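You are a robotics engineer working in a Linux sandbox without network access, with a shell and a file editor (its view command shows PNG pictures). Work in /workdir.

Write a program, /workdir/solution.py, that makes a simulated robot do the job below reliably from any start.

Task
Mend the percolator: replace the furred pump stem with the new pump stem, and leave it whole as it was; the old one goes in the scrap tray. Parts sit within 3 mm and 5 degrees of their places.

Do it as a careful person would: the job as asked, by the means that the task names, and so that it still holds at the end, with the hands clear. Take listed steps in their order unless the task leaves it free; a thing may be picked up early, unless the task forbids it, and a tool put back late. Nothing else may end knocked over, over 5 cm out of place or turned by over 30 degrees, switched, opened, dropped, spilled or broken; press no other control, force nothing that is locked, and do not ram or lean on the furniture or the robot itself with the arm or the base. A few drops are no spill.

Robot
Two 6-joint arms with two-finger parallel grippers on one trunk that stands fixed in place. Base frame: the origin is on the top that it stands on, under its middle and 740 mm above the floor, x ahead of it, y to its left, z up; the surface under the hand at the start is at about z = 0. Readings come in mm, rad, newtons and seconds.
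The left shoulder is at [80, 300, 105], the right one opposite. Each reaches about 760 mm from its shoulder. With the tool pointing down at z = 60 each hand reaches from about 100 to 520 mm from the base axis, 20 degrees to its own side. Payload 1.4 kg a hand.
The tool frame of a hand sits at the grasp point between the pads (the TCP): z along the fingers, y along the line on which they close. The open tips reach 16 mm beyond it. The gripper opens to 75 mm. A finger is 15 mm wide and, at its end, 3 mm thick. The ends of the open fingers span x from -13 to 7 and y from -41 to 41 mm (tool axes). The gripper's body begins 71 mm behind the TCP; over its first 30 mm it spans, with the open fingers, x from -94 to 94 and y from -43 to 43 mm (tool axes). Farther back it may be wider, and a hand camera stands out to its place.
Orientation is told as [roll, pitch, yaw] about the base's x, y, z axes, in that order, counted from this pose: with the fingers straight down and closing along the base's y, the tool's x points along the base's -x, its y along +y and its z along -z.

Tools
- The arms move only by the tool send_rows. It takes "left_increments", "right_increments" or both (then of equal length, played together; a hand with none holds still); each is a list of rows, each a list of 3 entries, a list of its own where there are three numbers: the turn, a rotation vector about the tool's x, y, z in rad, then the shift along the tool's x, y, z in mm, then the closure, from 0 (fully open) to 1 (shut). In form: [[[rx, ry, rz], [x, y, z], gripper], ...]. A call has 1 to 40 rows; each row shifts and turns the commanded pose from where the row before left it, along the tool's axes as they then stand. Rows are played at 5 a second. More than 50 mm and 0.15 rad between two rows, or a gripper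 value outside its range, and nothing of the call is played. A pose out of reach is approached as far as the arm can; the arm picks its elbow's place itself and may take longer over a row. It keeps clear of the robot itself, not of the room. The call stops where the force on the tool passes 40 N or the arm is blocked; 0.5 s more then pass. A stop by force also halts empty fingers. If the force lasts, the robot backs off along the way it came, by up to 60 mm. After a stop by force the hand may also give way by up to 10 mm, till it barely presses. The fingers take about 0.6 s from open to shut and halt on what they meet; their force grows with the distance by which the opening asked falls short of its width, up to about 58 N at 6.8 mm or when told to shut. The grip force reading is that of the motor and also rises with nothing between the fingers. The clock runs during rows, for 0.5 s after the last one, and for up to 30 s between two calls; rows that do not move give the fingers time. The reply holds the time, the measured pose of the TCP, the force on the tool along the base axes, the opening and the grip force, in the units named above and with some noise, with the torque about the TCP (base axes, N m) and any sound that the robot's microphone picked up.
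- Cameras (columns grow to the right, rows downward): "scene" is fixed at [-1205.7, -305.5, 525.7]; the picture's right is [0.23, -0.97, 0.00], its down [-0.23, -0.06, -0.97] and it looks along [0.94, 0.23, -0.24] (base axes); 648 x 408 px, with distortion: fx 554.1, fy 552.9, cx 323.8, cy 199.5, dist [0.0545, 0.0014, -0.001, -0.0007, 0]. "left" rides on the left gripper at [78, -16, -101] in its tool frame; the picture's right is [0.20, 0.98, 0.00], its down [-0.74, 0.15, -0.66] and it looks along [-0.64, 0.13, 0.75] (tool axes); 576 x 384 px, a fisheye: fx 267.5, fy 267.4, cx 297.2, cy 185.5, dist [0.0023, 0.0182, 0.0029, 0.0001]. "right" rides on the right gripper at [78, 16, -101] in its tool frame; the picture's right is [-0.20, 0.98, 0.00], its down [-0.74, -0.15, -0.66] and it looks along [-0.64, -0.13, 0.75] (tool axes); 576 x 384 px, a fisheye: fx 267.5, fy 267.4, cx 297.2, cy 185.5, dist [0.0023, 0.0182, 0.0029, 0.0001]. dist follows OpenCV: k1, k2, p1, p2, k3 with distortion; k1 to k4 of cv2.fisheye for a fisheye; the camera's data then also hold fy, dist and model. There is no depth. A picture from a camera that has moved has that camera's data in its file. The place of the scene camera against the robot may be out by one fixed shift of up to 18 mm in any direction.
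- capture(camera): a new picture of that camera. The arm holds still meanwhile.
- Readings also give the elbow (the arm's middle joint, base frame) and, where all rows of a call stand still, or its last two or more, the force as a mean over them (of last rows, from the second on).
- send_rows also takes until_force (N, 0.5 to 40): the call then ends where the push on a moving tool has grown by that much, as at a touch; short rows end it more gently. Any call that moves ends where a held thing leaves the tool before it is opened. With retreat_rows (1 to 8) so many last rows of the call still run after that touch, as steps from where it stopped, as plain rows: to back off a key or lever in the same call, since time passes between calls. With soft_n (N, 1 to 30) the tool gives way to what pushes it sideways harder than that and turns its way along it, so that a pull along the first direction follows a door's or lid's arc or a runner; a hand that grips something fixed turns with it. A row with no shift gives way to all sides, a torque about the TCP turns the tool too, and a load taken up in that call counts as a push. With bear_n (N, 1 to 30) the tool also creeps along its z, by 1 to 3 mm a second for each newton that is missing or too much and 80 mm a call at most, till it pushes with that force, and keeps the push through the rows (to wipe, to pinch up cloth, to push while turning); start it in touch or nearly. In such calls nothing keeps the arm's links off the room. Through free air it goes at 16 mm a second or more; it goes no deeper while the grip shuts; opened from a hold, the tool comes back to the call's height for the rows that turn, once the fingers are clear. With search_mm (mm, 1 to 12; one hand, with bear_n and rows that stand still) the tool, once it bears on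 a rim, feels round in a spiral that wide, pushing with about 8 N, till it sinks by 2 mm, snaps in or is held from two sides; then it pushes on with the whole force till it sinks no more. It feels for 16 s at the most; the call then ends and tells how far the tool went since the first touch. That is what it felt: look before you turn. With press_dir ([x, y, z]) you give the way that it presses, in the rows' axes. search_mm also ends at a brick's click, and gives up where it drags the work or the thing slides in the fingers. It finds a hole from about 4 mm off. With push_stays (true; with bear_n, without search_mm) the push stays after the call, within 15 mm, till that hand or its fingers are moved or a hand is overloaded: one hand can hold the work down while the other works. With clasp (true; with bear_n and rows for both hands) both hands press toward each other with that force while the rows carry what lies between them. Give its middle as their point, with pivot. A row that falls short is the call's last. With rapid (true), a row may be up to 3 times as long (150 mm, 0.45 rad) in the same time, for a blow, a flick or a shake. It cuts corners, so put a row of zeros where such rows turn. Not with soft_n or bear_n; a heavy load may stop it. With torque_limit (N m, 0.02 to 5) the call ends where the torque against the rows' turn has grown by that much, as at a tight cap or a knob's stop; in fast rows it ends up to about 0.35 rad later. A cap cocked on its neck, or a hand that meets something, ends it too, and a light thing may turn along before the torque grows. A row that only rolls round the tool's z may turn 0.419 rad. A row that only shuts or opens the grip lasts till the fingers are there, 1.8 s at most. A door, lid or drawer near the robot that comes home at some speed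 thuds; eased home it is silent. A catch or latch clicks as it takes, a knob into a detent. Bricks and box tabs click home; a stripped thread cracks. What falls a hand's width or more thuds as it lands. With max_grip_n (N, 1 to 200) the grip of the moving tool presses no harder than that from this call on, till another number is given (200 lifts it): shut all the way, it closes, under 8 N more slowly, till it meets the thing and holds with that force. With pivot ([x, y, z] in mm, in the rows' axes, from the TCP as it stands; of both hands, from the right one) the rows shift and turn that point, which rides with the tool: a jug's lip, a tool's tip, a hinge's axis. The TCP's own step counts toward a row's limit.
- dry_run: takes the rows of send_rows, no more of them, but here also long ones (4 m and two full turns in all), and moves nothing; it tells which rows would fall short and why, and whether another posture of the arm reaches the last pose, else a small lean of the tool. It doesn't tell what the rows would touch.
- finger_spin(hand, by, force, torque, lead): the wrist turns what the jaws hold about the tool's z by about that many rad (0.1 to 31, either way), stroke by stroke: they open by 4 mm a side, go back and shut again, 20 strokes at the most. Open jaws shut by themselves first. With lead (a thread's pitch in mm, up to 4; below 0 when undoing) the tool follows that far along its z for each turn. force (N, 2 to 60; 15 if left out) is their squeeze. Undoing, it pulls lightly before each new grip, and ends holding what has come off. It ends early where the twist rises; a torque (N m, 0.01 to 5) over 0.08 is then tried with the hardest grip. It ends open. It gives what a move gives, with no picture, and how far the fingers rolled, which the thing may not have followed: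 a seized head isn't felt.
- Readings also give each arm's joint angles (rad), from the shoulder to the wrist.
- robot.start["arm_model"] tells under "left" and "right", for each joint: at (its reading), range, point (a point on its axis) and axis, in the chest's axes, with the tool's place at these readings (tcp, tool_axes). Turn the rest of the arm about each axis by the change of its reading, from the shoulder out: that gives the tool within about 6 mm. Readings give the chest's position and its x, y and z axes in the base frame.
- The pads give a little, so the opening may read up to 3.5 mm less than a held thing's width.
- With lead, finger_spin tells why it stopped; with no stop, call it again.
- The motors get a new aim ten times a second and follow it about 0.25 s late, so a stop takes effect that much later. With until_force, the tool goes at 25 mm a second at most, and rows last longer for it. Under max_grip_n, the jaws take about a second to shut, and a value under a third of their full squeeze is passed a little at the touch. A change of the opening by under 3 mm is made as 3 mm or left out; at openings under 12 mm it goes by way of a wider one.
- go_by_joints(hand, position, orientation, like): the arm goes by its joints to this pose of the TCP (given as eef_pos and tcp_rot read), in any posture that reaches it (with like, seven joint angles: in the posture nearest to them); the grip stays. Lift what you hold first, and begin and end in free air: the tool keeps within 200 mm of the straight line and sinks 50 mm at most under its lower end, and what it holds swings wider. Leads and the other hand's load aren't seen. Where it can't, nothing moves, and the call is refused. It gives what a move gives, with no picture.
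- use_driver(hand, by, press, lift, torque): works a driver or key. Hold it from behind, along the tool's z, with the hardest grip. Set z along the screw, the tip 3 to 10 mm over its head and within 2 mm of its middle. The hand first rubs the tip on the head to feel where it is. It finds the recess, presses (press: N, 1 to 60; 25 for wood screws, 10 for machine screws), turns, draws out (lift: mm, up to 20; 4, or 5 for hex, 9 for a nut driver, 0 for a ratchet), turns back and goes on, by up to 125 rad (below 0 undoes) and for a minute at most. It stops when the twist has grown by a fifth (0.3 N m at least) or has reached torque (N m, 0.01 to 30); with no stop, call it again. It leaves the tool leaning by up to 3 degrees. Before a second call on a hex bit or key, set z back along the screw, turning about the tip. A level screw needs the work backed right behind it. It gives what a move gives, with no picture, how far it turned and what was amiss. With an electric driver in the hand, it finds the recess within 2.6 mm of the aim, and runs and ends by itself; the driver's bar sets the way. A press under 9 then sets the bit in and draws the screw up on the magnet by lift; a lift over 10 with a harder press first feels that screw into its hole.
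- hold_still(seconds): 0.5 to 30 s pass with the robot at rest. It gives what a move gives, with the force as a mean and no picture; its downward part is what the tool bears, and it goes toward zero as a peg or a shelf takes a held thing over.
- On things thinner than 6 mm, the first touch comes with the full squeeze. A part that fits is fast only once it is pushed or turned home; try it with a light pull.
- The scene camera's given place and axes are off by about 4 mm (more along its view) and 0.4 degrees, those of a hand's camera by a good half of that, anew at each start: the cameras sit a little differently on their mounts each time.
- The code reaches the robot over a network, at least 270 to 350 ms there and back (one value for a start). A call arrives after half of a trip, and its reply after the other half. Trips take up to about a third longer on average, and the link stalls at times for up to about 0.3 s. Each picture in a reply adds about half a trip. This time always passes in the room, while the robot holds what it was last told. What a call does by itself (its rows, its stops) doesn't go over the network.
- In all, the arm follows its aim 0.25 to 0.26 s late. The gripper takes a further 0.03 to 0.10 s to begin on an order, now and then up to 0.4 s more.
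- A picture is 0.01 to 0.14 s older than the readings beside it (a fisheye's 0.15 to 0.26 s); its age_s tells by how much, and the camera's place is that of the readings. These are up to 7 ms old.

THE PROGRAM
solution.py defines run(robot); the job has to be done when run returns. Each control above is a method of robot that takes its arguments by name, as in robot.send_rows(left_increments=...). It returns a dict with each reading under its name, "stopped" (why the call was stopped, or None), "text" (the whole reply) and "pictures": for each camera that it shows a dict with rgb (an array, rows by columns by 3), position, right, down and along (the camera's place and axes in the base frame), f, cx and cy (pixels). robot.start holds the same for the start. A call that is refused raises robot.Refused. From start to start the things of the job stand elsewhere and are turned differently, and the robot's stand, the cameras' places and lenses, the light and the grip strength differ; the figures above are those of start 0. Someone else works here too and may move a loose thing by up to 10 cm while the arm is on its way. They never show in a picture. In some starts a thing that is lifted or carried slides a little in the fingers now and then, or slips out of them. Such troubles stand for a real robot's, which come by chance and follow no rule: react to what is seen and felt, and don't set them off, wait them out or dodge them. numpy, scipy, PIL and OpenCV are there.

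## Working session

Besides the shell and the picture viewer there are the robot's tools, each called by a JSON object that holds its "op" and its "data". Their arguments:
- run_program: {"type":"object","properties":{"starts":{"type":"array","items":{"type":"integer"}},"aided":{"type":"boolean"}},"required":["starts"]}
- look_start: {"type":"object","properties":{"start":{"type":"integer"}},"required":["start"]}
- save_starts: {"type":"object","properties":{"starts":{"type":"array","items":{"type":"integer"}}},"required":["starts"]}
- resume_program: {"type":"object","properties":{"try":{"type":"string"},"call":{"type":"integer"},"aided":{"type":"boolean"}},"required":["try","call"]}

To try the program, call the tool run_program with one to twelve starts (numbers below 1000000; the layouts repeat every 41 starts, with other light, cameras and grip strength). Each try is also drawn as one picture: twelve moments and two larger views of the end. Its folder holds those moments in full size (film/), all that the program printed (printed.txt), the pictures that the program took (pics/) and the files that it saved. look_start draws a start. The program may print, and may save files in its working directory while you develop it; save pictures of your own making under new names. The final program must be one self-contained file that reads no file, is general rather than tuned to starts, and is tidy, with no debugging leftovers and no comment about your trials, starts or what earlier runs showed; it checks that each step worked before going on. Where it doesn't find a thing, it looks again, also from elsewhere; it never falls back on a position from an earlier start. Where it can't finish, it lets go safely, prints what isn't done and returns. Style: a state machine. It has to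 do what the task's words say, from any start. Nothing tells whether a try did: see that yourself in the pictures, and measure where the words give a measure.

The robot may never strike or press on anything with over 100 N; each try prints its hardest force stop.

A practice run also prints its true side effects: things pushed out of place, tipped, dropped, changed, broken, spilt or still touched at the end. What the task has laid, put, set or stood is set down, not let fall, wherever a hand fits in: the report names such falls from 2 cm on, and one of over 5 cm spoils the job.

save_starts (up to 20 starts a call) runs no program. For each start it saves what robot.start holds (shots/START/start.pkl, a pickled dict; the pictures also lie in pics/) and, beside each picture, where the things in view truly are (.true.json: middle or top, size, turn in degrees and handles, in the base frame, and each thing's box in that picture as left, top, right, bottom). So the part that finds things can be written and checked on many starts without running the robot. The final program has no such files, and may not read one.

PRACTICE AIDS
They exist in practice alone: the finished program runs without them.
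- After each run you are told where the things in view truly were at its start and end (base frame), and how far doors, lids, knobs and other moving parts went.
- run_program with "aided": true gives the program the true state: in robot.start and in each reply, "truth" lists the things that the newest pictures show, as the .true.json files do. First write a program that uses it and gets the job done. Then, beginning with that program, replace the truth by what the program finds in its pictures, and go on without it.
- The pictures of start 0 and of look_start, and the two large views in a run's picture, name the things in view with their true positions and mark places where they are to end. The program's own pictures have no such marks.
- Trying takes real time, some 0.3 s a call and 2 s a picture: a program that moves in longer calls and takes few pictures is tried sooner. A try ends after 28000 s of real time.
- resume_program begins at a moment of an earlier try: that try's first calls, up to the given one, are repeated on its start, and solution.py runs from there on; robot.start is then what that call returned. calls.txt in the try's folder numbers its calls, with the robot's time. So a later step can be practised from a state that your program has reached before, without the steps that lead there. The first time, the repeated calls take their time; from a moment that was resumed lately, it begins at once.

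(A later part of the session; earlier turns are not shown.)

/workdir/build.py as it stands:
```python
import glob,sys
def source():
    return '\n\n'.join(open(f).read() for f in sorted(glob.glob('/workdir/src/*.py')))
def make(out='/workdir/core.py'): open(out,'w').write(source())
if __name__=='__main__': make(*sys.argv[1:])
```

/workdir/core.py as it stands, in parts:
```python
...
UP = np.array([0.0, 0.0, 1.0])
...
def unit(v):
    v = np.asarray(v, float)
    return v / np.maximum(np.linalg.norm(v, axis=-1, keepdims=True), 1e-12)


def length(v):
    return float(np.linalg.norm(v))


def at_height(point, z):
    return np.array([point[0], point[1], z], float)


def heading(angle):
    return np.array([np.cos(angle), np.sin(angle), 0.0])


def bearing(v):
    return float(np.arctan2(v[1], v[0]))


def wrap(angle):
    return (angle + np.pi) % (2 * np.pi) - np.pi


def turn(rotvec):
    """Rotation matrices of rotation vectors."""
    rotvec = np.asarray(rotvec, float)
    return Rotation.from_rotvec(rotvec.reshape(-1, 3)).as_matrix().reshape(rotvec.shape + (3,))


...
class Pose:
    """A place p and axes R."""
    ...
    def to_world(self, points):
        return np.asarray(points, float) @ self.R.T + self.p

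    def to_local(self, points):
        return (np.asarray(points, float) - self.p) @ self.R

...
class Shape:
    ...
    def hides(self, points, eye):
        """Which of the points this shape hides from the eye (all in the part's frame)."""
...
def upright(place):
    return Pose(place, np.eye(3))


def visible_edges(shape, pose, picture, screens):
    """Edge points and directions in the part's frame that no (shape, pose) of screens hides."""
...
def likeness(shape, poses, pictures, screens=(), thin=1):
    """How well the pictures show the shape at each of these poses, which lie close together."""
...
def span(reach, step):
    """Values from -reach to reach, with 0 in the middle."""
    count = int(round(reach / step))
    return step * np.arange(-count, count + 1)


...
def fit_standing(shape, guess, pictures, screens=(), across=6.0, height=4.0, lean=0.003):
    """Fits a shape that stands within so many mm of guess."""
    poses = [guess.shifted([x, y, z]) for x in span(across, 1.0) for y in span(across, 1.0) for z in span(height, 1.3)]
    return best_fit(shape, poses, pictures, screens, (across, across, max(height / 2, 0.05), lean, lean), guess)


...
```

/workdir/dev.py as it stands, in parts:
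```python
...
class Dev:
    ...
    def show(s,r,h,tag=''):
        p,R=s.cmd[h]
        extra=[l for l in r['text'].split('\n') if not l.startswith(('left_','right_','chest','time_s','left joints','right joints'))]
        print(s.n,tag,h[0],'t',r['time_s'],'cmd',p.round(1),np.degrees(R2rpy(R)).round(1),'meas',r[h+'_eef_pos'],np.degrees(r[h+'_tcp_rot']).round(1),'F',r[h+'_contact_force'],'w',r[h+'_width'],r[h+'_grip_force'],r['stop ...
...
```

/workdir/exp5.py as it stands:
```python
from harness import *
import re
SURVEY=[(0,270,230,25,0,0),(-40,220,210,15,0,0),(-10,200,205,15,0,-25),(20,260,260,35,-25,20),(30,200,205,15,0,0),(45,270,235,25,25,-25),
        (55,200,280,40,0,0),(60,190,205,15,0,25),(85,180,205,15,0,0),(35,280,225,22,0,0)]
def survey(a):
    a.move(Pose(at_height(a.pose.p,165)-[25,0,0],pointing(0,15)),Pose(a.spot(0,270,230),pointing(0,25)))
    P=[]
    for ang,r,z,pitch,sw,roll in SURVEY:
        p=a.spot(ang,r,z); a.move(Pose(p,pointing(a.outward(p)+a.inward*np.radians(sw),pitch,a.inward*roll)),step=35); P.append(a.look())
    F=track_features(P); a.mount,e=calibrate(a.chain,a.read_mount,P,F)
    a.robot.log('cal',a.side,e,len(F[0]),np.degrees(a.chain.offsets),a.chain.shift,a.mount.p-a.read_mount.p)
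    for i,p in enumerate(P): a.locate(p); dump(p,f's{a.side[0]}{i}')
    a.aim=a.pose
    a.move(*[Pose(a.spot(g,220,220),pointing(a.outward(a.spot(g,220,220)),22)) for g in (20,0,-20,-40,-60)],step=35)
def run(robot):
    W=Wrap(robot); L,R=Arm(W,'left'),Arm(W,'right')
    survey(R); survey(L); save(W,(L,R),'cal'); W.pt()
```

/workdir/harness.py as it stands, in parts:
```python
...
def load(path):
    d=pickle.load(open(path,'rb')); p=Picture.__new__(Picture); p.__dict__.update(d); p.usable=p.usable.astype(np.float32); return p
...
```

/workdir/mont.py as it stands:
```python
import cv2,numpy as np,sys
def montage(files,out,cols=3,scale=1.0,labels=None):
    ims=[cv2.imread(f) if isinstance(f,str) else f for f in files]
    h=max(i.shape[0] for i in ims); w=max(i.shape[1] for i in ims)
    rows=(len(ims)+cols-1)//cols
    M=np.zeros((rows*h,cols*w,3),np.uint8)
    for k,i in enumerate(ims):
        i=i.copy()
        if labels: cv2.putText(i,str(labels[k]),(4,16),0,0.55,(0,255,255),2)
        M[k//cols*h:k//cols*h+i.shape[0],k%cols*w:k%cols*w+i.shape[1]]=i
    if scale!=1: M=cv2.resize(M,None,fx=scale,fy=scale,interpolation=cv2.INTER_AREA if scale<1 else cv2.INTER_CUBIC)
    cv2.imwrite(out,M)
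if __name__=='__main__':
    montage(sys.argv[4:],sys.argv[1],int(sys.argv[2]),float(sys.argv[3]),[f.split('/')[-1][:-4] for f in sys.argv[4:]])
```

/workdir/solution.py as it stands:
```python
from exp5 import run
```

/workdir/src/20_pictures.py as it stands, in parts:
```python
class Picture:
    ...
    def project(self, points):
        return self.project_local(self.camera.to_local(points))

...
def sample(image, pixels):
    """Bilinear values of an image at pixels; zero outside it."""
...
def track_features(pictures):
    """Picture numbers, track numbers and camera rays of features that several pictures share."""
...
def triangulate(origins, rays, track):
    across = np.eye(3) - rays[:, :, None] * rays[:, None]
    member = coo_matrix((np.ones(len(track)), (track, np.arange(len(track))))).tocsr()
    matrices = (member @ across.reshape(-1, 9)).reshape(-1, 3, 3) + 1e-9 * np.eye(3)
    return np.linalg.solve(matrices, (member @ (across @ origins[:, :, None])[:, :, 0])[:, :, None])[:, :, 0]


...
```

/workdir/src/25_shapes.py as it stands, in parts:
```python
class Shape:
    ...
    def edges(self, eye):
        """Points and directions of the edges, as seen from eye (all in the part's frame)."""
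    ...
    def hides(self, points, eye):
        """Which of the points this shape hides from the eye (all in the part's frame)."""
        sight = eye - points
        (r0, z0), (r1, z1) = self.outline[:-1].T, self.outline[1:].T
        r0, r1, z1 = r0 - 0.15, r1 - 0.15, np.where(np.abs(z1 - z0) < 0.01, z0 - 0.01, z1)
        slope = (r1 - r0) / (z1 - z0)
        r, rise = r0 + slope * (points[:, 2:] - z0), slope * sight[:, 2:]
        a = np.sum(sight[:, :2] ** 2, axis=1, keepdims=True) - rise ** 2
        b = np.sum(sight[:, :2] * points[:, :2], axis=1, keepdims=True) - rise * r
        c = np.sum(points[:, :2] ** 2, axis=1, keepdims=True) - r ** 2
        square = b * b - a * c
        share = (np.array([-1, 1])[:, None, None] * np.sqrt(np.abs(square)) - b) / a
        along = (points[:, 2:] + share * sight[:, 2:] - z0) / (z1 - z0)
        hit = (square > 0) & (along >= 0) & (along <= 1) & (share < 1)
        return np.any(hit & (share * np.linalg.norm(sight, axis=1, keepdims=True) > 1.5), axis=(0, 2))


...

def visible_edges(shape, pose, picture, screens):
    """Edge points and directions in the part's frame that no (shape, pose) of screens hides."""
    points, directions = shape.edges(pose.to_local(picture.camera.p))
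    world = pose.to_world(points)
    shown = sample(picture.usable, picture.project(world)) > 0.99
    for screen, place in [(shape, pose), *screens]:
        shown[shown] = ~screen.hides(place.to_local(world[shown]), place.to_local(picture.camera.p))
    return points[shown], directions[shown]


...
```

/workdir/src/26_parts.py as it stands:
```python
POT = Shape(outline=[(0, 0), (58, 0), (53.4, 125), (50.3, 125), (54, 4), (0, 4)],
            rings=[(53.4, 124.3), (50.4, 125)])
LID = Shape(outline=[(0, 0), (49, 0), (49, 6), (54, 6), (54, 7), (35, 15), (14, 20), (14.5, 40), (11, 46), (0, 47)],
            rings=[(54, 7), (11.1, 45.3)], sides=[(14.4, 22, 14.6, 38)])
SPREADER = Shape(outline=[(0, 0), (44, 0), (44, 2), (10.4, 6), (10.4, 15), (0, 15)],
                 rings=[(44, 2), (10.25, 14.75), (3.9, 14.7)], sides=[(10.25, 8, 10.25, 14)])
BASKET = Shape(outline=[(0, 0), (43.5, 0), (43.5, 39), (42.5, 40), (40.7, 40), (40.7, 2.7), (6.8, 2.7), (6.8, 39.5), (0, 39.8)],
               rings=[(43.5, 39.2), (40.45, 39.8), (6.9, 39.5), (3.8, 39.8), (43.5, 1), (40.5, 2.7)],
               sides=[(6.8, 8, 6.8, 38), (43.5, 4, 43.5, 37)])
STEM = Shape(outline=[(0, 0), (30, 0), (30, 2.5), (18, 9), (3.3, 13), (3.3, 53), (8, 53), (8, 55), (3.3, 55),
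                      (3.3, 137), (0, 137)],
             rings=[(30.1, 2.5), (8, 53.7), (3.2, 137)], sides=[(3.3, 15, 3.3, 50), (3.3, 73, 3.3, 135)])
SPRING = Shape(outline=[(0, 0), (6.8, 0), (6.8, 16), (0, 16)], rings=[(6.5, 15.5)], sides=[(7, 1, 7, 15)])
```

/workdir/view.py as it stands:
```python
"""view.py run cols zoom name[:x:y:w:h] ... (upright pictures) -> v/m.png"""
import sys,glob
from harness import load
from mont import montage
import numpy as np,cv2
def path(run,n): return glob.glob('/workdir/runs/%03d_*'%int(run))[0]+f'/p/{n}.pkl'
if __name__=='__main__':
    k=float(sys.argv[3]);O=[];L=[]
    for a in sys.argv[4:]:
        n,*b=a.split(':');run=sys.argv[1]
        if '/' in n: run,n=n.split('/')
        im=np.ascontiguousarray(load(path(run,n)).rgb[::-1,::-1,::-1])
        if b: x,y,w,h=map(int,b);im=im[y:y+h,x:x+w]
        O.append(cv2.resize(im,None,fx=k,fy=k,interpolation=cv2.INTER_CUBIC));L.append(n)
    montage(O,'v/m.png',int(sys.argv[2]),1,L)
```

```bash
cd /workdir && cat > stub.sh <<'E'
#!/bin/bash
# stub.sh module : dev stub as solution.py (after an import check)
cd /workdir; python build.py && printf "import sys; sys.path.insert(0,'/workdir')\nfrom $1 import run\n" > solution.py && (cd /tmp && python -c "import runpy; print('ok',runpy.run_path('/workdir/solution.py')['run'])")
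E
chmod +x stub.sh; ./stub.sh exp5; rm -rf runs/018_*
```

```text
ok <function run at 0x7eff21e9c720>
```

{"op": "run_program", "data": {"starts": [0,8,13,16,22,26], "aided": true}}

```text
start 0: the program ran to its end; ended at 77 s after 44 calls; force stops 0; side effects: none; picture: runs/019_start0/film.png
truly, at the start (base frame, mm): percolator pot middle [403.0, 161.0, 63.0], turned -125.0 degrees; spreader plate middle [406.0, 166.0, 122.0], turned -125.0 degrees; percolator lid middle [406.0, 166.0, 143.0], turned -125.0 degrees; furred pump stem middle [406.0, 166.0, 73.0], turned -125.0 degrees; perc scrap top [212.0, -141.0, 4.0], turned -135.0 degrees; coffee can middle [297.0, -509.0, 70.0], turned -145.0 degrees; scrap tray middle [212.0, -141.0, 14.0], turned -135.0 degrees; percolator leaflet middle [580.0, -101.0, 133.0], turned -141.0 degrees
truly, at the end (base frame, mm): percolator pot middle [403.0, 161.0, 63.0], turned -125.0 degrees; new pump stem middle [148.0, 42.0, 69.0], turned -76.0 degrees; spreader plate middle [406.0, 166.0, 122.0], turned -125.0 degrees; percolator lid middle [406.0, 166.0, 143.0], turned -125.0 degrees; furred pump stem middle [406.0, 166.0, 73.0], turned -125.0 degrees; perc scrap top [212.0, -141.0, 4.0], turned -135.0 degrees; coffee can middle [297.0, -509.0, 70.0], turned -145.0 degrees; scrap tray middle [212.0, -141.0, 14.0], turned -135.0 degrees

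start 8: the program ran to its end; ended at 79 s after 44 calls; force stops 0; side effects: none; picture: runs/019_start8/film.png
truly, at the start (base frame, mm): percolator pot middle [209.0, -25.0, 63.0], turned -102.0 degrees; new pump stem middle [238.0, -204.0, 69.0], turned 86.0 degrees; percolator lid middle [211.0, -19.0, 143.0], turned -102.0 degrees; perc scrap top [400.0, -300.0, 4.0], turned -90.0 degrees; scrap tray middle [400.0, -300.0, 14.0], turned -90.0 degrees; percolator leaflet middle [540.0, 48.0, 133.0], turned -107.0 degrees; coffee can middle [720.0, -500.0, 70.0], turned -100.0 degrees
truly, at the end (base frame, mm): percolator pot middle [209.0, -25.0, 63.0], turned -102.0 degrees; new pump stem middle [238.0, -204.0, 69.0], turned 86.0 degrees; spreader plate middle [211.0, -19.0, 122.0], turned -102.0 degrees; percolator lid middle [211.0, -19.0, 143.0], turned -102.0 degrees; furred pump stem middle [211.0, -19.0, 73.0], turned -102.0 degrees; perc scrap top [400.0, -300.0, 4.0], turned -90.0 degrees; scrap tray middle [400.0, -300.0, 14.0], turned -90.0 degrees

start 13: the program ran to its end; ended at 77 s after 44 calls; force stops 0; side effects: none; picture: runs/019_start13/film.png
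truly, at the start (base frame, mm): percolator pot middle [179.0, 152.0, 63.0], turned -99.0 degrees; new pump stem middle [66.0, -160.0, 69.0], turned -2.0 degrees; percolator lid middle [180.0, 157.0, 143.0], turned -99.0 degrees; perc scrap top [300.0, -200.0, 4.0], turned -90.0 degrees; scrap tray middle [300.0, -200.0, 14.0], turned -90.0 degrees; percolator leaflet middle [474.0, 204.0, 133.0], turned -92.0 degrees; coffee can middle [620.0, -400.0, 70.0], turned -100.0 degrees
truly, at the end (base frame, mm): percolator pot middle [179.0, 152.0, 63.0], turned -99.0 degrees; new pump stem middle [66.0, -160.0, 69.0], turned -2.0 degrees; spreader plate middle [180.0, 157.0, 122.0], turned -99.0 degrees; percolator lid middle [180.0, 157.0, 143.0], turned -99.0 degrees; furred pump stem middle [180.0, 157.0, 73.0], turned -99.0 degrees; perc scrap top [300.0, -200.0, 4.0], turned -90.0 degrees; scrap tray middle [300.0, -200.0, 14.0], turned -90.0 degrees; percolator leaflet middle [474.0, 204.0, 133.0], turned -92.0 degrees

start 16: the program ran to its end; ended at 78 s after 44 calls; force stops 0; side effects: none; picture: runs/019_start16/film.png
truly, at the start (base frame, mm): percolator pot middle [346.0, 175.0, 63.0], turned -120.0 degrees; new pump stem middle [157.0, 145.0, 69.0], turned 41.0 degrees; spreader plate middle [349.0, 180.0, 122.0], turned -120.0 degrees; percolator lid middle [349.0, 180.0, 143.0], turned -120.0 degrees; furred pump stem middle [349.0, 180.0, 73.0], turned -120.0 degrees; perc scrap top [350.0, -150.0, 4.0], turned -90.0 degrees; scrap tray middle [350.0, -150.0, 14.0], turned -90.0 degrees; percolator leaflet middle [591.0, 281.0, 133.0], turned -95.0 degrees; coffee can middle [670.0, -350.0, 70.0], turned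 -100.0 degrees
truly, at the end (base frame, mm): percolator pot middle [346.0, 175.0, 63.0], turned -120.0 degrees; new pump stem middle [157.0, 145.0, 69.0], turned 41.0 degrees; spreader plate middle [349.0, 180.0, 122.0], turned -120.0 degrees; percolator lid middle [349.0, 180.0, 143.0], turned -120.0 degrees; furred pump stem middle [349.0, 180.0, 73.0], turned -120.0 degrees; perc scrap top [350.0, -150.0, 4.0], turned -90.0 degrees; scrap tray middle [350.0, -150.0, 14.0], turned -90.0 degrees

start 22: the program ran to its end; ended at 78 s after 44 calls; force stops 0; side effects: none; picture: runs/019_start22/film.png
truly, at the start (base frame, mm): percolator pot middle [171.0, 67.0, 63.0], turned -164.0 degrees; new pump stem middle [446.0, 69.0, 69.0], turned -155.0 degrees; percolator lid middle [177.0, 69.0, 143.0], turned -164.0 degrees; perc scrap top [334.0, -202.0, 4.0], turned -174.0 degrees; scrap tray middle [334.0, -202.0, 14.0], turned -174.0 degrees; percolator leaflet middle [612.0, 41.0, 133.0], turned -89.0 degrees; coffee can middle [720.0, -400.0, 70.0], turned -100.0 degrees
truly, at the end (base frame, mm): percolator pot middle [171.0, 67.0, 63.0], turned -164.0 degrees; new pump stem middle [446.0, 69.0, 69.0], turned -155.0 degrees; spreader plate middle [177.0, 69.0, 122.0], turned -164.0 degrees; percolator lid middle [177.0, 69.0, 143.0], turned -164.0 degrees; furred pump stem middle [177.0, 69.0, 73.0], turned -164.0 degrees; perc scrap top [334.0, -202.0, 4.0], turned -174.0 degrees; scrap tray middle [334.0, -202.0, 14.0], turned -174.0 degrees

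start 26: the program ran to its end; ended at 77 s after 44 calls; force stops 0; side effects: none; picture: runs/019_start26/film.png
truly, at the start (base frame, mm): percolator pot middle [350.0, 108.0, 63.0], turned -157.0 degrees; new pump stem middle [39.0, 105.0, 69.0], turned 107.0 degrees; percolator lid middle [355.0, 111.0, 143.0], turned -157.0 degrees; coffee can middle [262.0, -474.0, 70.0], turned -145.0 degrees; scrap tray middle [177.0, -106.0, 14.0], turned -135.0 degrees; percolator leaflet middle [556.0, -18.0, 133.0], turned -143.0 degrees
truly, at the end (base frame, mm): percolator pot middle [350.0, 108.0, 63.0], turned -157.0 degrees; new pump stem middle [39.0, 105.0, 69.0], turned 107.0 degrees; spreader plate middle [355.0, 111.0, 122.0], turned -157.0 degrees; percolator lid middle [355.0, 111.0, 143.0], turned -157.0 degrees; furred pump stem middle [355.0, 111.0, 73.0], turned -157.0 degrees; perc scrap top [177.0, -106.0, 4.0], turned -135.0 degrees; coffee can middle [262.0, -474.0, 70.0], turned -145.0 degrees; scrap tray middle [177.0, -106.0, 14.0], turned -135.0 degrees
```

```bash
cd /workdir && for s in 0 8 13 16 22 26; do grep -h "^cal\|reach\|meet" runs/019_start$s/log.txt | cut -c1-200; done
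cat > src/45_search.py <<'E'
class Chart:
    """A square grid on the table."""

    def __init__(self, centre, reach, cell):
        self.cell = cell
        x, y = np.meshgrid(centre[0] + span(reach, cell), centre[1] + span(reach, cell), indexing="ij")
        self.points = np.stack([x, y, 0 * x], axis=-1)

    def stencil(self, reach):
        """Offsets of the cells round a cell."""
        return np.meshgrid(span(reach, self.cell), span(reach, self.cell), indexing="ij")

    def peaks(self, score, count, apart):
        """The places with the highest scores, at least so many mm apart."""
        score, places = score.copy(), []
        for _ in range(count):
            places.append(self.points[np.unravel_index(np.argmax(score), score.shape)])
            score[np.linalg.norm(self.points - places[-1], axis=-1) < apart] = -np.inf
        return places


def spread_over(values, stencil):
    """For each cell, the sum of the values round it, weighted by the stencil."""
    return cv2.filter2D(values.astype(np.float32), -1, stencil.astype(np.float32), borderType=cv2.BORDER_CONSTANT)


def ring_evidence(chart, picture, radius, z):
    """For each cell, how much of a level ring round it shows as an edge, and how much is in view."""
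    pixels = picture.project(chart.points + z * UP)
    xx, xy, yy, usable = np.moveaxis(sample(picture.slopes, pixels), -1, 0)
    u, v = np.gradient(pixels, axis=(0, 1))

    def product(a, b):
        return (a[..., 0] * b[..., 0] * xx + a[..., 1] * b[..., 1] * yy
                + (a[..., 0] * b[..., 1] + a[..., 1] * b[..., 0]) * xy)

    uu, uv, vv = product(u, u), product(u, v), product(v, v)
    sharp = np.minimum(np.linalg.norm(u, axis=-1), np.linalg.norm(v, axis=-1)) > 0.15 * chart.cell
    usable = (usable > 0.99) & sharp
    strength = np.sqrt(xx + yy)
    weight = usable * strength / (strength + 4) / (uu + vv + 1e-6)
    x, y = chart.stencil(radius + 5)
    ring = np.exp(-0.5 * ((np.hypot(x, y) - radius) / 1.5) ** 2)
    ring, angle = ring / ring.sum(), 2 * np.arctan2(y, x)
    edge = spread_over(weight * (uu - vv), ring * np.cos(angle)) + spread_over(weight * 2 * uv, ring * np.sin(angle))
    return cv2.dilate(edge, np.ones((3, 3), np.uint8)), spread_over(usable, ring)


def best_views(shape, pose, pictures, count):
    """The pictures that show most of a shape's edges, and from nearest."""
    worth = [len(visible_edges(shape, pose, picture, ())[0]) / length(picture.camera.p - pose.p) for picture in pictures]
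    return [pictures[i] for i in np.argsort(worth)[::-1][:count] if worth[i] > 0]


def search_standing(shape, z, centre, reach, pictures, screens=(), taken=()):
    """Seeks a shape that stands at height z within reach of centre and not at the places taken.

    Returns its pose and the share of its edges that the pictures show.
    """
    chart = Chart(centre, reach, 2.0)
    radius, height = shape.rings[0]
    edge, in_view = np.sum([ring_evidence(chart, picture, radius, z + height) for picture in pictures], axis=0)
    score = edge / (in_view + 0.5)
    for place in taken:
        score[np.linalg.norm(chart.points - at_height(place, 0), axis=-1) < 20] = -1
    found = [(upright(at_height(centre, z)), 0.0, 0.0)]
    for place in chart.peaks(score, 6, 12):
        guess = upright(at_height(place, z))
        views = best_views(shape, guess, pictures, 3)
        fits = [fit_standing(shape, guess, [picture], screens, height=2.6) for picture in views]
        if fits:
            worth = [likeness(shape, [pose], [picture], screens)[0] for (pose, _), picture in zip(fits, views)]
            found.append((upright(np.median([pose.p for pose, _ in fits], axis=0)),
                          np.mean([share for _, share in fits]), np.mean(worth)))
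    return max(found, key=lambda fit: fit[1] * fit[2])[:2]


def find_handle(pot_pose, pictures, angles):
    """The one of these bearings at which the pot's dark handle stands out, and how dark it is there."""
    directions = np.array([heading(angle) for angle in angles])
    points = pot_pose.p + HANDLE[:, :1] * directions[:, None] + HANDLE[:, 1:] * UP
    total, count = np.zeros((2, len(angles)))
    for picture in pictures:
        pixels = picture.project(points)
        shown = sample(picture.usable, pixels) > 0.99
        shown[shown] = ~POT.hides(points[shown] - pot_pose.p, picture.camera.p - pot_pose.p)
        dark = np.clip((90 - sample(picture.tones, pixels).max(axis=-1)) / 25, 0, 1)
        total, count = total + np.sum(dark * shown, axis=1), count + shown.sum(axis=1)
    score = total / (count + len(HANDLE) / 2)
    top = score > 0.8 * score.max() - 1e-9
    best = angles[np.argmax(score)]
    off = wrap(angles - best)
    top &= np.abs(off) < 0.25
    return best + np.average(off[top], weights=score[top] + 1e-9), score.max()


def find_tray(centre, reach, pictures):
    """The pose of the red tray, and the share of it that looks red."""
    chart = Chart(centre, reach + TRAY_SIZE[0] / 2, 4.0)
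    red, seen = np.zeros((2,) + chart.points.shape[:2])
    for picture in pictures:
        points = chart.points + TRAY_SIZE[2] / 2 * UP
        pixels = picture.project(points)
        weight = (sample(picture.usable, pixels) > 0.99) * (400 / np.linalg.norm(points - picture.camera.p, axis=-1)) ** 3
        red, seen = red + weight * (sample(picture.hues, pixels)[..., 0] > 0.55), seen + weight
    votes = (2 * red - seen) / (seen + 0.02)
    x, y = chart.stencil(0.7 * TRAY_SIZE[0])
    found = []
    for angle in np.radians(np.arange(0, 180, 4)):
        along, across = x * np.cos(angle) + y * np.sin(angle), y * np.cos(angle) - x * np.sin(angle)
        outside = np.maximum(np.abs(along) - TRAY_SIZE[0] / 2, np.abs(across) - TRAY_SIZE[1] / 2)
        inside = outside < 0
        score = spread_over(votes, (inside - 1.0 * (outside < 25) * ~inside) / inside.sum())
        best = np.unravel_index(np.argmax(score), score.shape)
        found.append((score[best], Pose(chart.points[best], turn([0, 0, angle])), inside / inside.sum(), best))
    _, pose, inside, best = max(found, key=lambda fit: fit[0])
    return pose, float(spread_over(votes > 0, inside)[best])


def bare_table(chart, pictures, screens):
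    """Which cells show the bare table, or lie under one of the screens."""
    points = chart.points.reshape(-1, 3)
    hues, weights = [], []
    for picture in pictures:
        pixels = picture.project(points)
        shown = sample(picture.usable, pixels) > 0.99
        for shape, pose in screens:
            shown[shown] = ~shape.hides(pose.to_local(points[shown]), pose.to_local(picture.camera.p))
        hues.append(sample(picture.hues, pixels))
        weights.append(shown * (400 / np.linalg.norm(points - picture.camera.p, axis=1)) ** 2)
    hues, weights = np.array(hues), np.array(weights)
    like_table = np.zeros(weights.shape, bool)
    for arm in {picture.arm for picture in pictures}:
        own = np.array([picture.arm is arm for picture in pictures])
        table_hue = np.median(hues[own][weights[own] > 1], axis=0)
        like_table[own] = np.linalg.norm(hues[own] - table_hue, axis=-1) < max(0.1, 0.55 * length(table_hue))
    bare = np.sum(like_table * weights, axis=0) > 0.35 * weights.sum(axis=0) + 0.02
    for shape, pose in screens:
        bare |= np.linalg.norm(points - at_height(pose.p, 0), axis=1) < shape.radius + 12
    return bare.reshape(chart.points.shape[:2])


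def feature_cloud(pictures, features):
    """Places of the features that are seen from well apart and lie in clusters."""
    view, track, rays = features
    origins = np.array([picture.camera.p for picture in pictures])[view]
    rays = (np.array([picture.camera.R for picture in pictures])[view] @ rays[:, :, None])[:, :, 0]
    points = triangulate(origins, rays, track)
    views = np.bincount(track)
    error = np.bincount(track, np.linalg.norm(unit(points[track] - origins) - rays, axis=1)) / views
    mean_ray = np.stack([np.bincount(track, rays[:, i]) / views for i in range(3)], axis=1)
    points = points[(error < 0.005) & (np.linalg.norm(mean_ray, axis=1) < np.cos(0.06))]
    return points[cKDTree(points).query_ball_point(points, 45, return_length=True) >= 3]
E
cat >> src/26_parts.py <<'E'

# Middle lines of the pot's handle and spout (mm from its axis towards the handle, height).
HANDLE = np.array([(66, 112), (76, 112), (87, 112), (94, 107), (98, 101), (98, 90), (97, 80), (96, 70), (96, 59),
                   (95, 48), (91, 42), (85, 37), (76, 35), (67, 34)], float)
SPOUT = np.linspace((-58, 65), (-87, 118), 8)
TRAY_SIZE = (200.0, 110.0, 28.0)
E
cat > t_search.py <<'E'
import sys,time
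from harness import *
from mont import montage
def pics(d):
    P=[load(f'{d}/p/s{s}{i}.pkl') for s in 'lr' for i in range(10)]
    for p in P: p.arm=p.side
    T={}
    for p in P[10:]+P[:10]: T.update(p.T)
    return P,T
O=[]
for d in sys.argv[1:]:
    P,T=pics(d); t0=time.time()
    lid,q=search_standing(LID,119,np.array([300,0,0]),450,P); t1=time.time()
    pot=upright(at_height(lid.p,0)); scr=[(POT,pot),(LID,lid)]
    st,qs=search_standing(STEM,0,np.array([300,0,0]),450,P,scr); t2=time.time()
    h,qh=find_handle(pot,P,np.radians(np.arange(0,360,2.)))
    tr,qt=find_tray(np.array([300,0,0]),450,P); t3=time.time()
    C=Chart(np.array([200,0,0]),750,8.); B=bare_table(C,P,scr+[(STEM,st)]); t4=time.time()
    cl=np.concatenate([feature_cloud(Q,track_features(Q)) for Q in(P[:10],P[10:])])
    print(d[5:],'lid',lid.p[:2]-T['percolator lid']['centre'][:2],'%.1f %.2f'%(lid.p[2],q),'stem',st.p[:2]-T['new pump stem']['centre'][:2],'%.1f %.2f'%(st.p[2],qs),'handle %.1f %.2f'%(np.degrees(wrap(h-np.radians(T['percolator pot']['yaw']))),qh),
      'tray',tr.p[:2]-T['scrap tray']['centre'][:2],'%.0f %.2f'%((np.degrees(bearing(tr.R[:,0]))-T['scrap tray']['yaw']+90)%180-90,qt),np.diff([t0,t1,t2,t3,t4]))
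    im=cv2.resize(np.dstack([B*90+40]*3).astype(np.uint8)[::-1,::-1],None,fx=3,fy=3,interpolation=cv2.INTER_NEAREST)
    def px(p): return (int((C.points[-1,-1,1]-p[1])/8*3+1),int((C.points[-1,-1,0]-p[0])/8*3+1))
    for p in cl:
        if p[2]>15 and p[2]<450: cv2.circle(im,px(p),1,(0,int(min(255,p[2])),255),-1)
    for p,r in((lid.p,58),(st.p,30),((80,300),40),((80,-300),40),((0,0),50)): cv2.circle(im,px(p),int(r*3/8),(255,255,0))
    for n in('percolator leaflet','scrap tray','coffee can'):
        t=T[n];a=np.radians(t['yaw']);c=np.array(t['centre']);u,v=heading(a)*t['size'][0]/2,heading(a+np.pi/2)*t['size'][1]/2
        cv2.polylines(im,[np.array([px(c+u+v),px(c+u-v),px(c-u-v),px(c-u+v)])],True,(0,255,0))
    O.append(im)
montage(O,'v/m.png',3,1,sys.argv[1:])
E
python build.py && python t_search.py runs/019_start*
```

```text
cal right 0.3183533405388681 739 [ 0.   0.2 -0.1 -1.2  1.   3. ] [-5.3  0.7  1.3] [-0.9 -1.3 -2.4]
cal left 0.27945245164880245 1165 [-0.   0.3  0.4  0.6 -0.1 -4. ] [ 3.9 -2.7  2.5] [-0.9  0.5  0. ]
cal right 0.31997969062042053 1246 [-0.   0.   0.1  0.2 -0.6 -1.2] [ 1.1 -0.8  0.3] [ 0.5 -1.8 -0.1]
cal left 0.3747534340102821 1059 [ 0.   0.   0.3  0.6 -4.6  0.5] [ 3.5 13.8 -0.1] [0.3 0.1 0.2]
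cal right 0.4665667982679884 1031 [-0.   0.4 -0.4  0.2 -1.7 -0.4] [-0.6 -4.6  0.9] [ 0.  0. -1.]
cal left 0.48213539108948816 1747 [-0.  -0.2 -0.5  0.1 -1.5  3.9] [-1.5  7.3 -2.8] [-0.1  1.4  1.8]
cal right 0.3284838555335422 915 [-0.  -0.1 -0.1  2.8 -0.2 -2.9] [11.7  1.6 -3.2] [-1.8 -0.4  0.7]
cal left 0.3450436962213216 727 [-0.   0.3 -0.2  3.9 -0.1 -0.5] [15.2 -0.3 -2.8] [-1.1 -1.7 -1.1]
cal right 0.31452516055034907 1316 [ 0.  -0.3  0.   0.9 -1.1  2.3] [ 3.8 -5.  -2.1] [ 1.  -1.   2.4]
cal left 0.34899063695541677 1064 [ 0.   0.2 -0.5  2.4  0.6 -5. ] [ 7.8 -5.6 -2.4] [-1.2 -0.4  0.8]
cal right 0.5256119057794826 586 [-0.  -0.  -0.2  0.6  0.1 -0.5] [ 1.7  0.6 -1.2] [-0.8  0.6 -1.3]
cal left 0.3121839084771545 938 [-0.   0.4  0.1  3.7  0.6 -0.4] [16.1 -2.3 -0.6] [ 0.1  1.8 -1.6]
019_start0 lid [0.2 0. ] 114.2 0.78 stem [-1.5 -1.6] -1.6 0.79 handle 0.0 0.89 tray [ 0. -3.] 3 0.99 [1.9 1.9 0.3 0.3]
019_start13 lid [-3.8  2.6] 119.0 0.82 stem [-5.2 -1.9] -0.1 0.56 handle 2.1 0.83 tray [ 0. -4.] 2 0.99 [1.7 1.8 0.3 0.2]
019_start16 lid [2.2 2.4] 113.7 0.74 stem [-0.7  0.7] -1.7 0.81 handle -1.8 0.90 tray [2. 2.] 2 1.00 [1.8 1.8 0.3 0.3]
019_start22 lid [-0.5 -1.5] 118.3 0.94 stem [-0.6 -1.2] -6.6 0.81 handle 0.9 0.83 tray [ 2. -2.] 2 0.99 [1.8 1.8 0.3 0.3]
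019_start26 lid [ 1.6 -1.7] 112.8 0.79 stem [ 0.7 -1.5] -1.4 0.79 handle -1.8 0.85 tray [-5. -6.] 3 0.98 [2.  2.  0.3 0.3]
019_start8 lid [-3.  -1.3] 119.4 0.84 stem [-186.3  500.7] -0.5 0.28 handle -0.1 0.69 tray [0. 0.] -2 0.99 [1.8 1.9 0.3 0.3]
```

View /workdir/v/m.png

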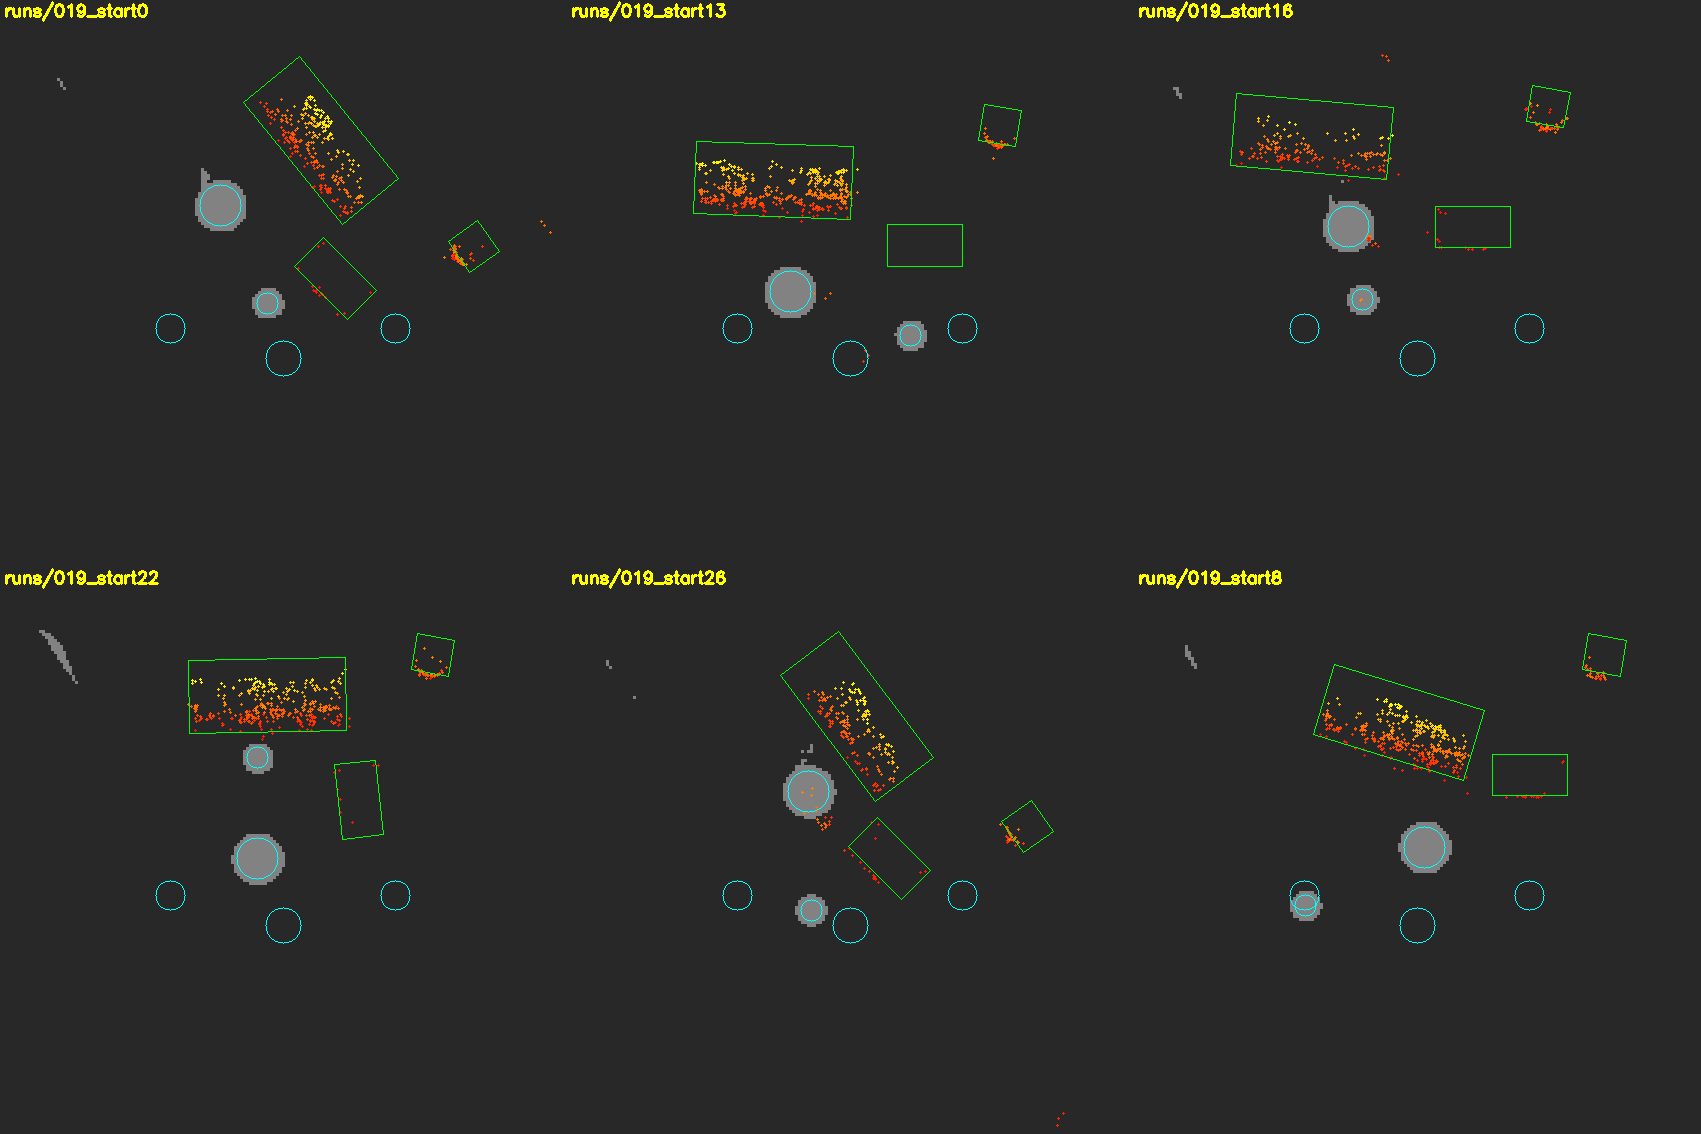

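```bash
cd /workdir && python - <<'E'
import view,glob
from harness import load
from mont import montage
import numpy as np
O=[];L=[]
for n in 'sl5 sl6 sl7 sl8 sr0 sr2 sr4 sr5 sr6 sr7 sr8 sr9'.split():
    O.append(np.ascontiguousarray(load(f'runs/019_start8/p/{n}.pkl').rgb[::-1,::-1,::-1]));L.append(n)
montage(O,'v/a.png',4,0.7,L)
E
```

```text
(no output)
```

View /workdir/v/a.png

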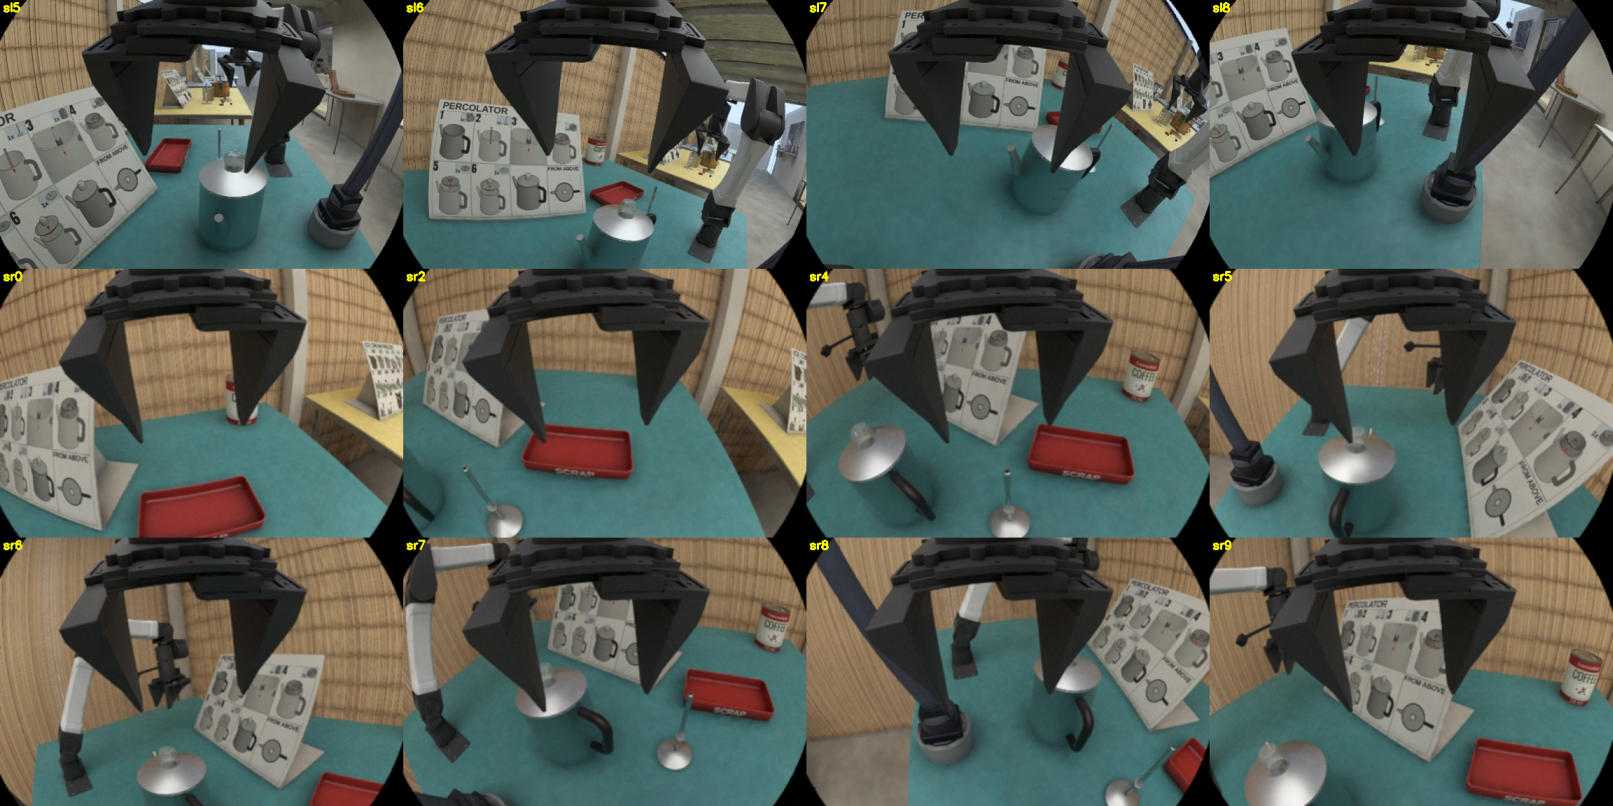

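```bash
cd /workdir && python - <<'E'
p='src/25_shapes.py'
s=open(p).read()
s=s.replace('''        """Which of the points this shape hides from the eye (all in the part's frame)."""
        sight = eye - points
''','''        """Which of the points this shape hides from the eye (all in the part's frame)."""
        way = unit(eye[:2] - points[:, :2])
        hidden = np.abs(way[:, 0] * eye[1] - way[:, 1] * eye[0]) < self.radius
        points = points[hidden]
        sight = eye - points
''')
s=s.replace('''        return np.any(hit & (share * np.linalg.norm(sight, axis=1, keepdims=True) > 1.5), axis=(0, 2))
''','''        hidden[hidden] = np.any(hit & (share * np.linalg.norm(sight, axis=1, keepdims=True) > 1.5), axis=(0, 2))
        return hidden
''')
s=s.replace('''def visible_edges(shape, pose, picture, screens):
    """Edge points and directions in the part's frame that no (shape, pose) of screens hides."""
    points, directions = shape.edges(pose.to_local(picture.camera.p))
    world = pose.to_world(points)
    shown = sample(picture.usable, picture.project(world)) > 0.99
    for screen, place in [(shape, pose), *screens]:
        shown[shown] = ~screen.hides(place.to_local(world[shown]), place.to_local(picture.camera.p))
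    return points[shown], directions[shown]
''','''def in_view(points, picture, screens):
    """Which of the points lie in the picture, hidden neither by the hand nor by a (shape, pose) of screens."""
    shown = sample(picture.usable, picture.project(points)) > 0.99
    for screen, place in screens:
        shown[shown] = ~screen.hides(place.to_local(points[shown]), place.to_local(picture.camera.p))
    return shown


def visible_edges(shape, pose, picture, screens):
    """Points and directions, in the part's frame, of the edges in view."""
    points, directions = shape.edges(pose.to_local(picture.camera.p))
    shown = in_view(pose.to_world(points), picture, [(shape, pose), *screens])
    return points[shown], directions[shown]
''')
open(p,'w').write(s)
p='src/45_search.py'
s=open(p).read()
s=s.replace('''def ring_evidence(chart, picture, radius, z):''','''def ring_evidence(chart, picture, screens, radius, z):''')
s=s.replace('''    xx, xy, yy, usable = np.moveaxis(sample(picture.slopes, pixels), -1, 0)
    u, v = np.gradient''','''    xx, xy, yy, _ = np.moveaxis(sample(picture.slopes, pixels), -1, 0)
    u, v = np.gradient''')
s=s.replace('''    sharp = np.minimum(np.linalg.norm(u, axis=-1), np.linalg.norm(v, axis=-1)) > 0.15 * chart.cell
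    usable = (usable > 0.99) & sharp
''','''    sharpness = np.abs(u[..., 0] * v[..., 1] - u[..., 1] * v[..., 0]) / chart.cell ** 2
    usable = in_view(chart.points + z * UP, picture, screens) * np.minimum(sharpness / 0.25, 1)
''')
s=s.replace('''    edge, in_view = np.sum([ring_evidence(chart, picture, radius, z + height) for picture in pictures], axis=0)
    score = edge / (in_view + 0.5)
''','''    edge, seen = np.sum([ring_evidence(chart, picture, screens, radius, z + height) for picture in pictures], axis=0)
    score = edge / (seen + 0.5)
''')
s=s.replace('''def best_views(shape, pose, pictures, count):''','''def best_views(shape, pose, pictures, screens, count):''')
s=s.replace('''    worth = [len(visible_edges(shape, pose, picture, ())[0]) / length(picture.camera.p - pose.p) for picture in pictures]
    return [pictures[i] for i in np.argsort(worth)[::-1][:count] if worth[i] > 0]
''','''    worth = np.array([len(visible_edges(shape, pose, picture, screens)[0]) ** 2 / length(picture.camera.p - pose.p)
                      for picture in pictures])
    return [pictures[i] for i in np.argsort(-worth)[:count] if worth[i] > 0.4 * worth.max()]
''')
s=s.replace("best_views(shape, guess, pictures, 3)","best_views(shape, guess, pictures, screens, 3)")
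s=s.replace('''        pixels = picture.project(points)
        shown = sample(picture.usable, pixels) > 0.99
        shown[shown] = ~POT.hides(points[shown] - pot_pose.p, picture.camera.p - pot_pose.p)
        dark = np.clip((90 - sample(picture.tones, pixels).max(axis=-1)) / 25, 0, 1)
''','''        shown = in_view(points, picture, [(POT, pot_pose)])
        dark = np.clip((90 - sample(picture.tones, picture.project(points)).max(axis=-1)) / 25, 0, 1)
''')
s=s.replace('''        pixels = picture.project(points)
        weight = (sample(picture.usable, pixels) > 0.99) * (400 / np.linalg.norm(points - picture.camera.p, axis=-1)) ** 3
        red, seen = red + weight * (sample(picture.hues, pixels)[..., 0] > 0.55), seen + weight
''','''        weight = in_view(points, picture, screens) * (400 / np.linalg.norm(points - picture.camera.p, axis=-1)) ** 3
        red, seen = red + weight * (sample(picture.hues, picture.project(points))[..., 0] > 0.55), seen + weight
''')
s=s.replace("def find_tray(centre, reach, pictures):","def find_tray(centre, reach, pictures, screens):")
s=s.replace('''        pixels = picture.project(points)
        shown = sample(picture.usable, pixels) > 0.99
        for shape, pose in screens:
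            shown[shown] = ~shape.hides(pose.to_local(points[shown]), pose.to_local(picture.camera.p))
        hues.append(sample(picture.hues, pixels))
        weights.append(shown * (400 / np.linalg.norm(points - picture.camera.p, axis=1)) ** 2)
''','''        hues.append(sample(picture.hues, picture.project(points)))
        weights.append(in_view(points, picture, screens) * (400 / np.linalg.norm(points - picture.camera.p, axis=1)) ** 2)
''')
open(p,'w').write(s)
s=open('t_search.py').read()
s=s.replace("p.arm=p.side","p.arm=sys.intern(p.side)").replace("450,P); t3","450,P,scr); t3")
open('t_search.py','w').write(s)
E
python build.py && python t_search.py runs/019_start* runs/012_start6
```

```text
019_start0 lid [0.2 0. ] 114.2 0.78 stem [-1.5 -1.6] -1.6 0.79 handle 0.0 0.89 tray [ 0. -3.] 3 0.99 [2.2 2.4 0.5 0.2]
019_start13 lid [-3.8  2.6] 119.0 0.82 stem [-8.1  1.7] -1.6 0.69 handle 2.1 0.83 tray [ 0. -4.] 2 0.99 [2.3 2.6 0.6 0.2]
019_start16 lid [2.2 2.4] 113.7 0.74 stem [-0.7  0.7] -1.7 0.81 handle -1.8 0.90 tray [2. 2.] 2 1.00 [2.3 2.4 0.5 0.2]
019_start22 lid [-0.5 -1.5] 118.3 0.94 stem [-0.6 -1.2] -6.6 0.81 handle 0.9 0.83 tray [ 2. -2.] 2 0.99 [2.2 2.4 0.5 0.2]
019_start26 lid [ 2.1 -1.2] 113.3 0.72 stem [ 0.7 -0.1] -0.2 0.78 handle -1.8 0.85 tray [-5. -6.] 3 0.98 [2.1 2.4 0.5 0.2]
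019_start8 lid [-3.  -1.3] 119.4 0.84 stem [-2.5 -0.5] -1.4 0.76 handle -0.1 0.69 tray [0. 0.] 2 0.99 [2.1 2.2 0.5 0.2]
012_start6 lid [ 0.  -0.1] 118.9 0.80 stem [ 0.6 -2.1] 0.6 0.83 handle -1.1 0.86 tray [4. 0.] 2 0.99 [2.2 2.4 0.5 0.2]
```

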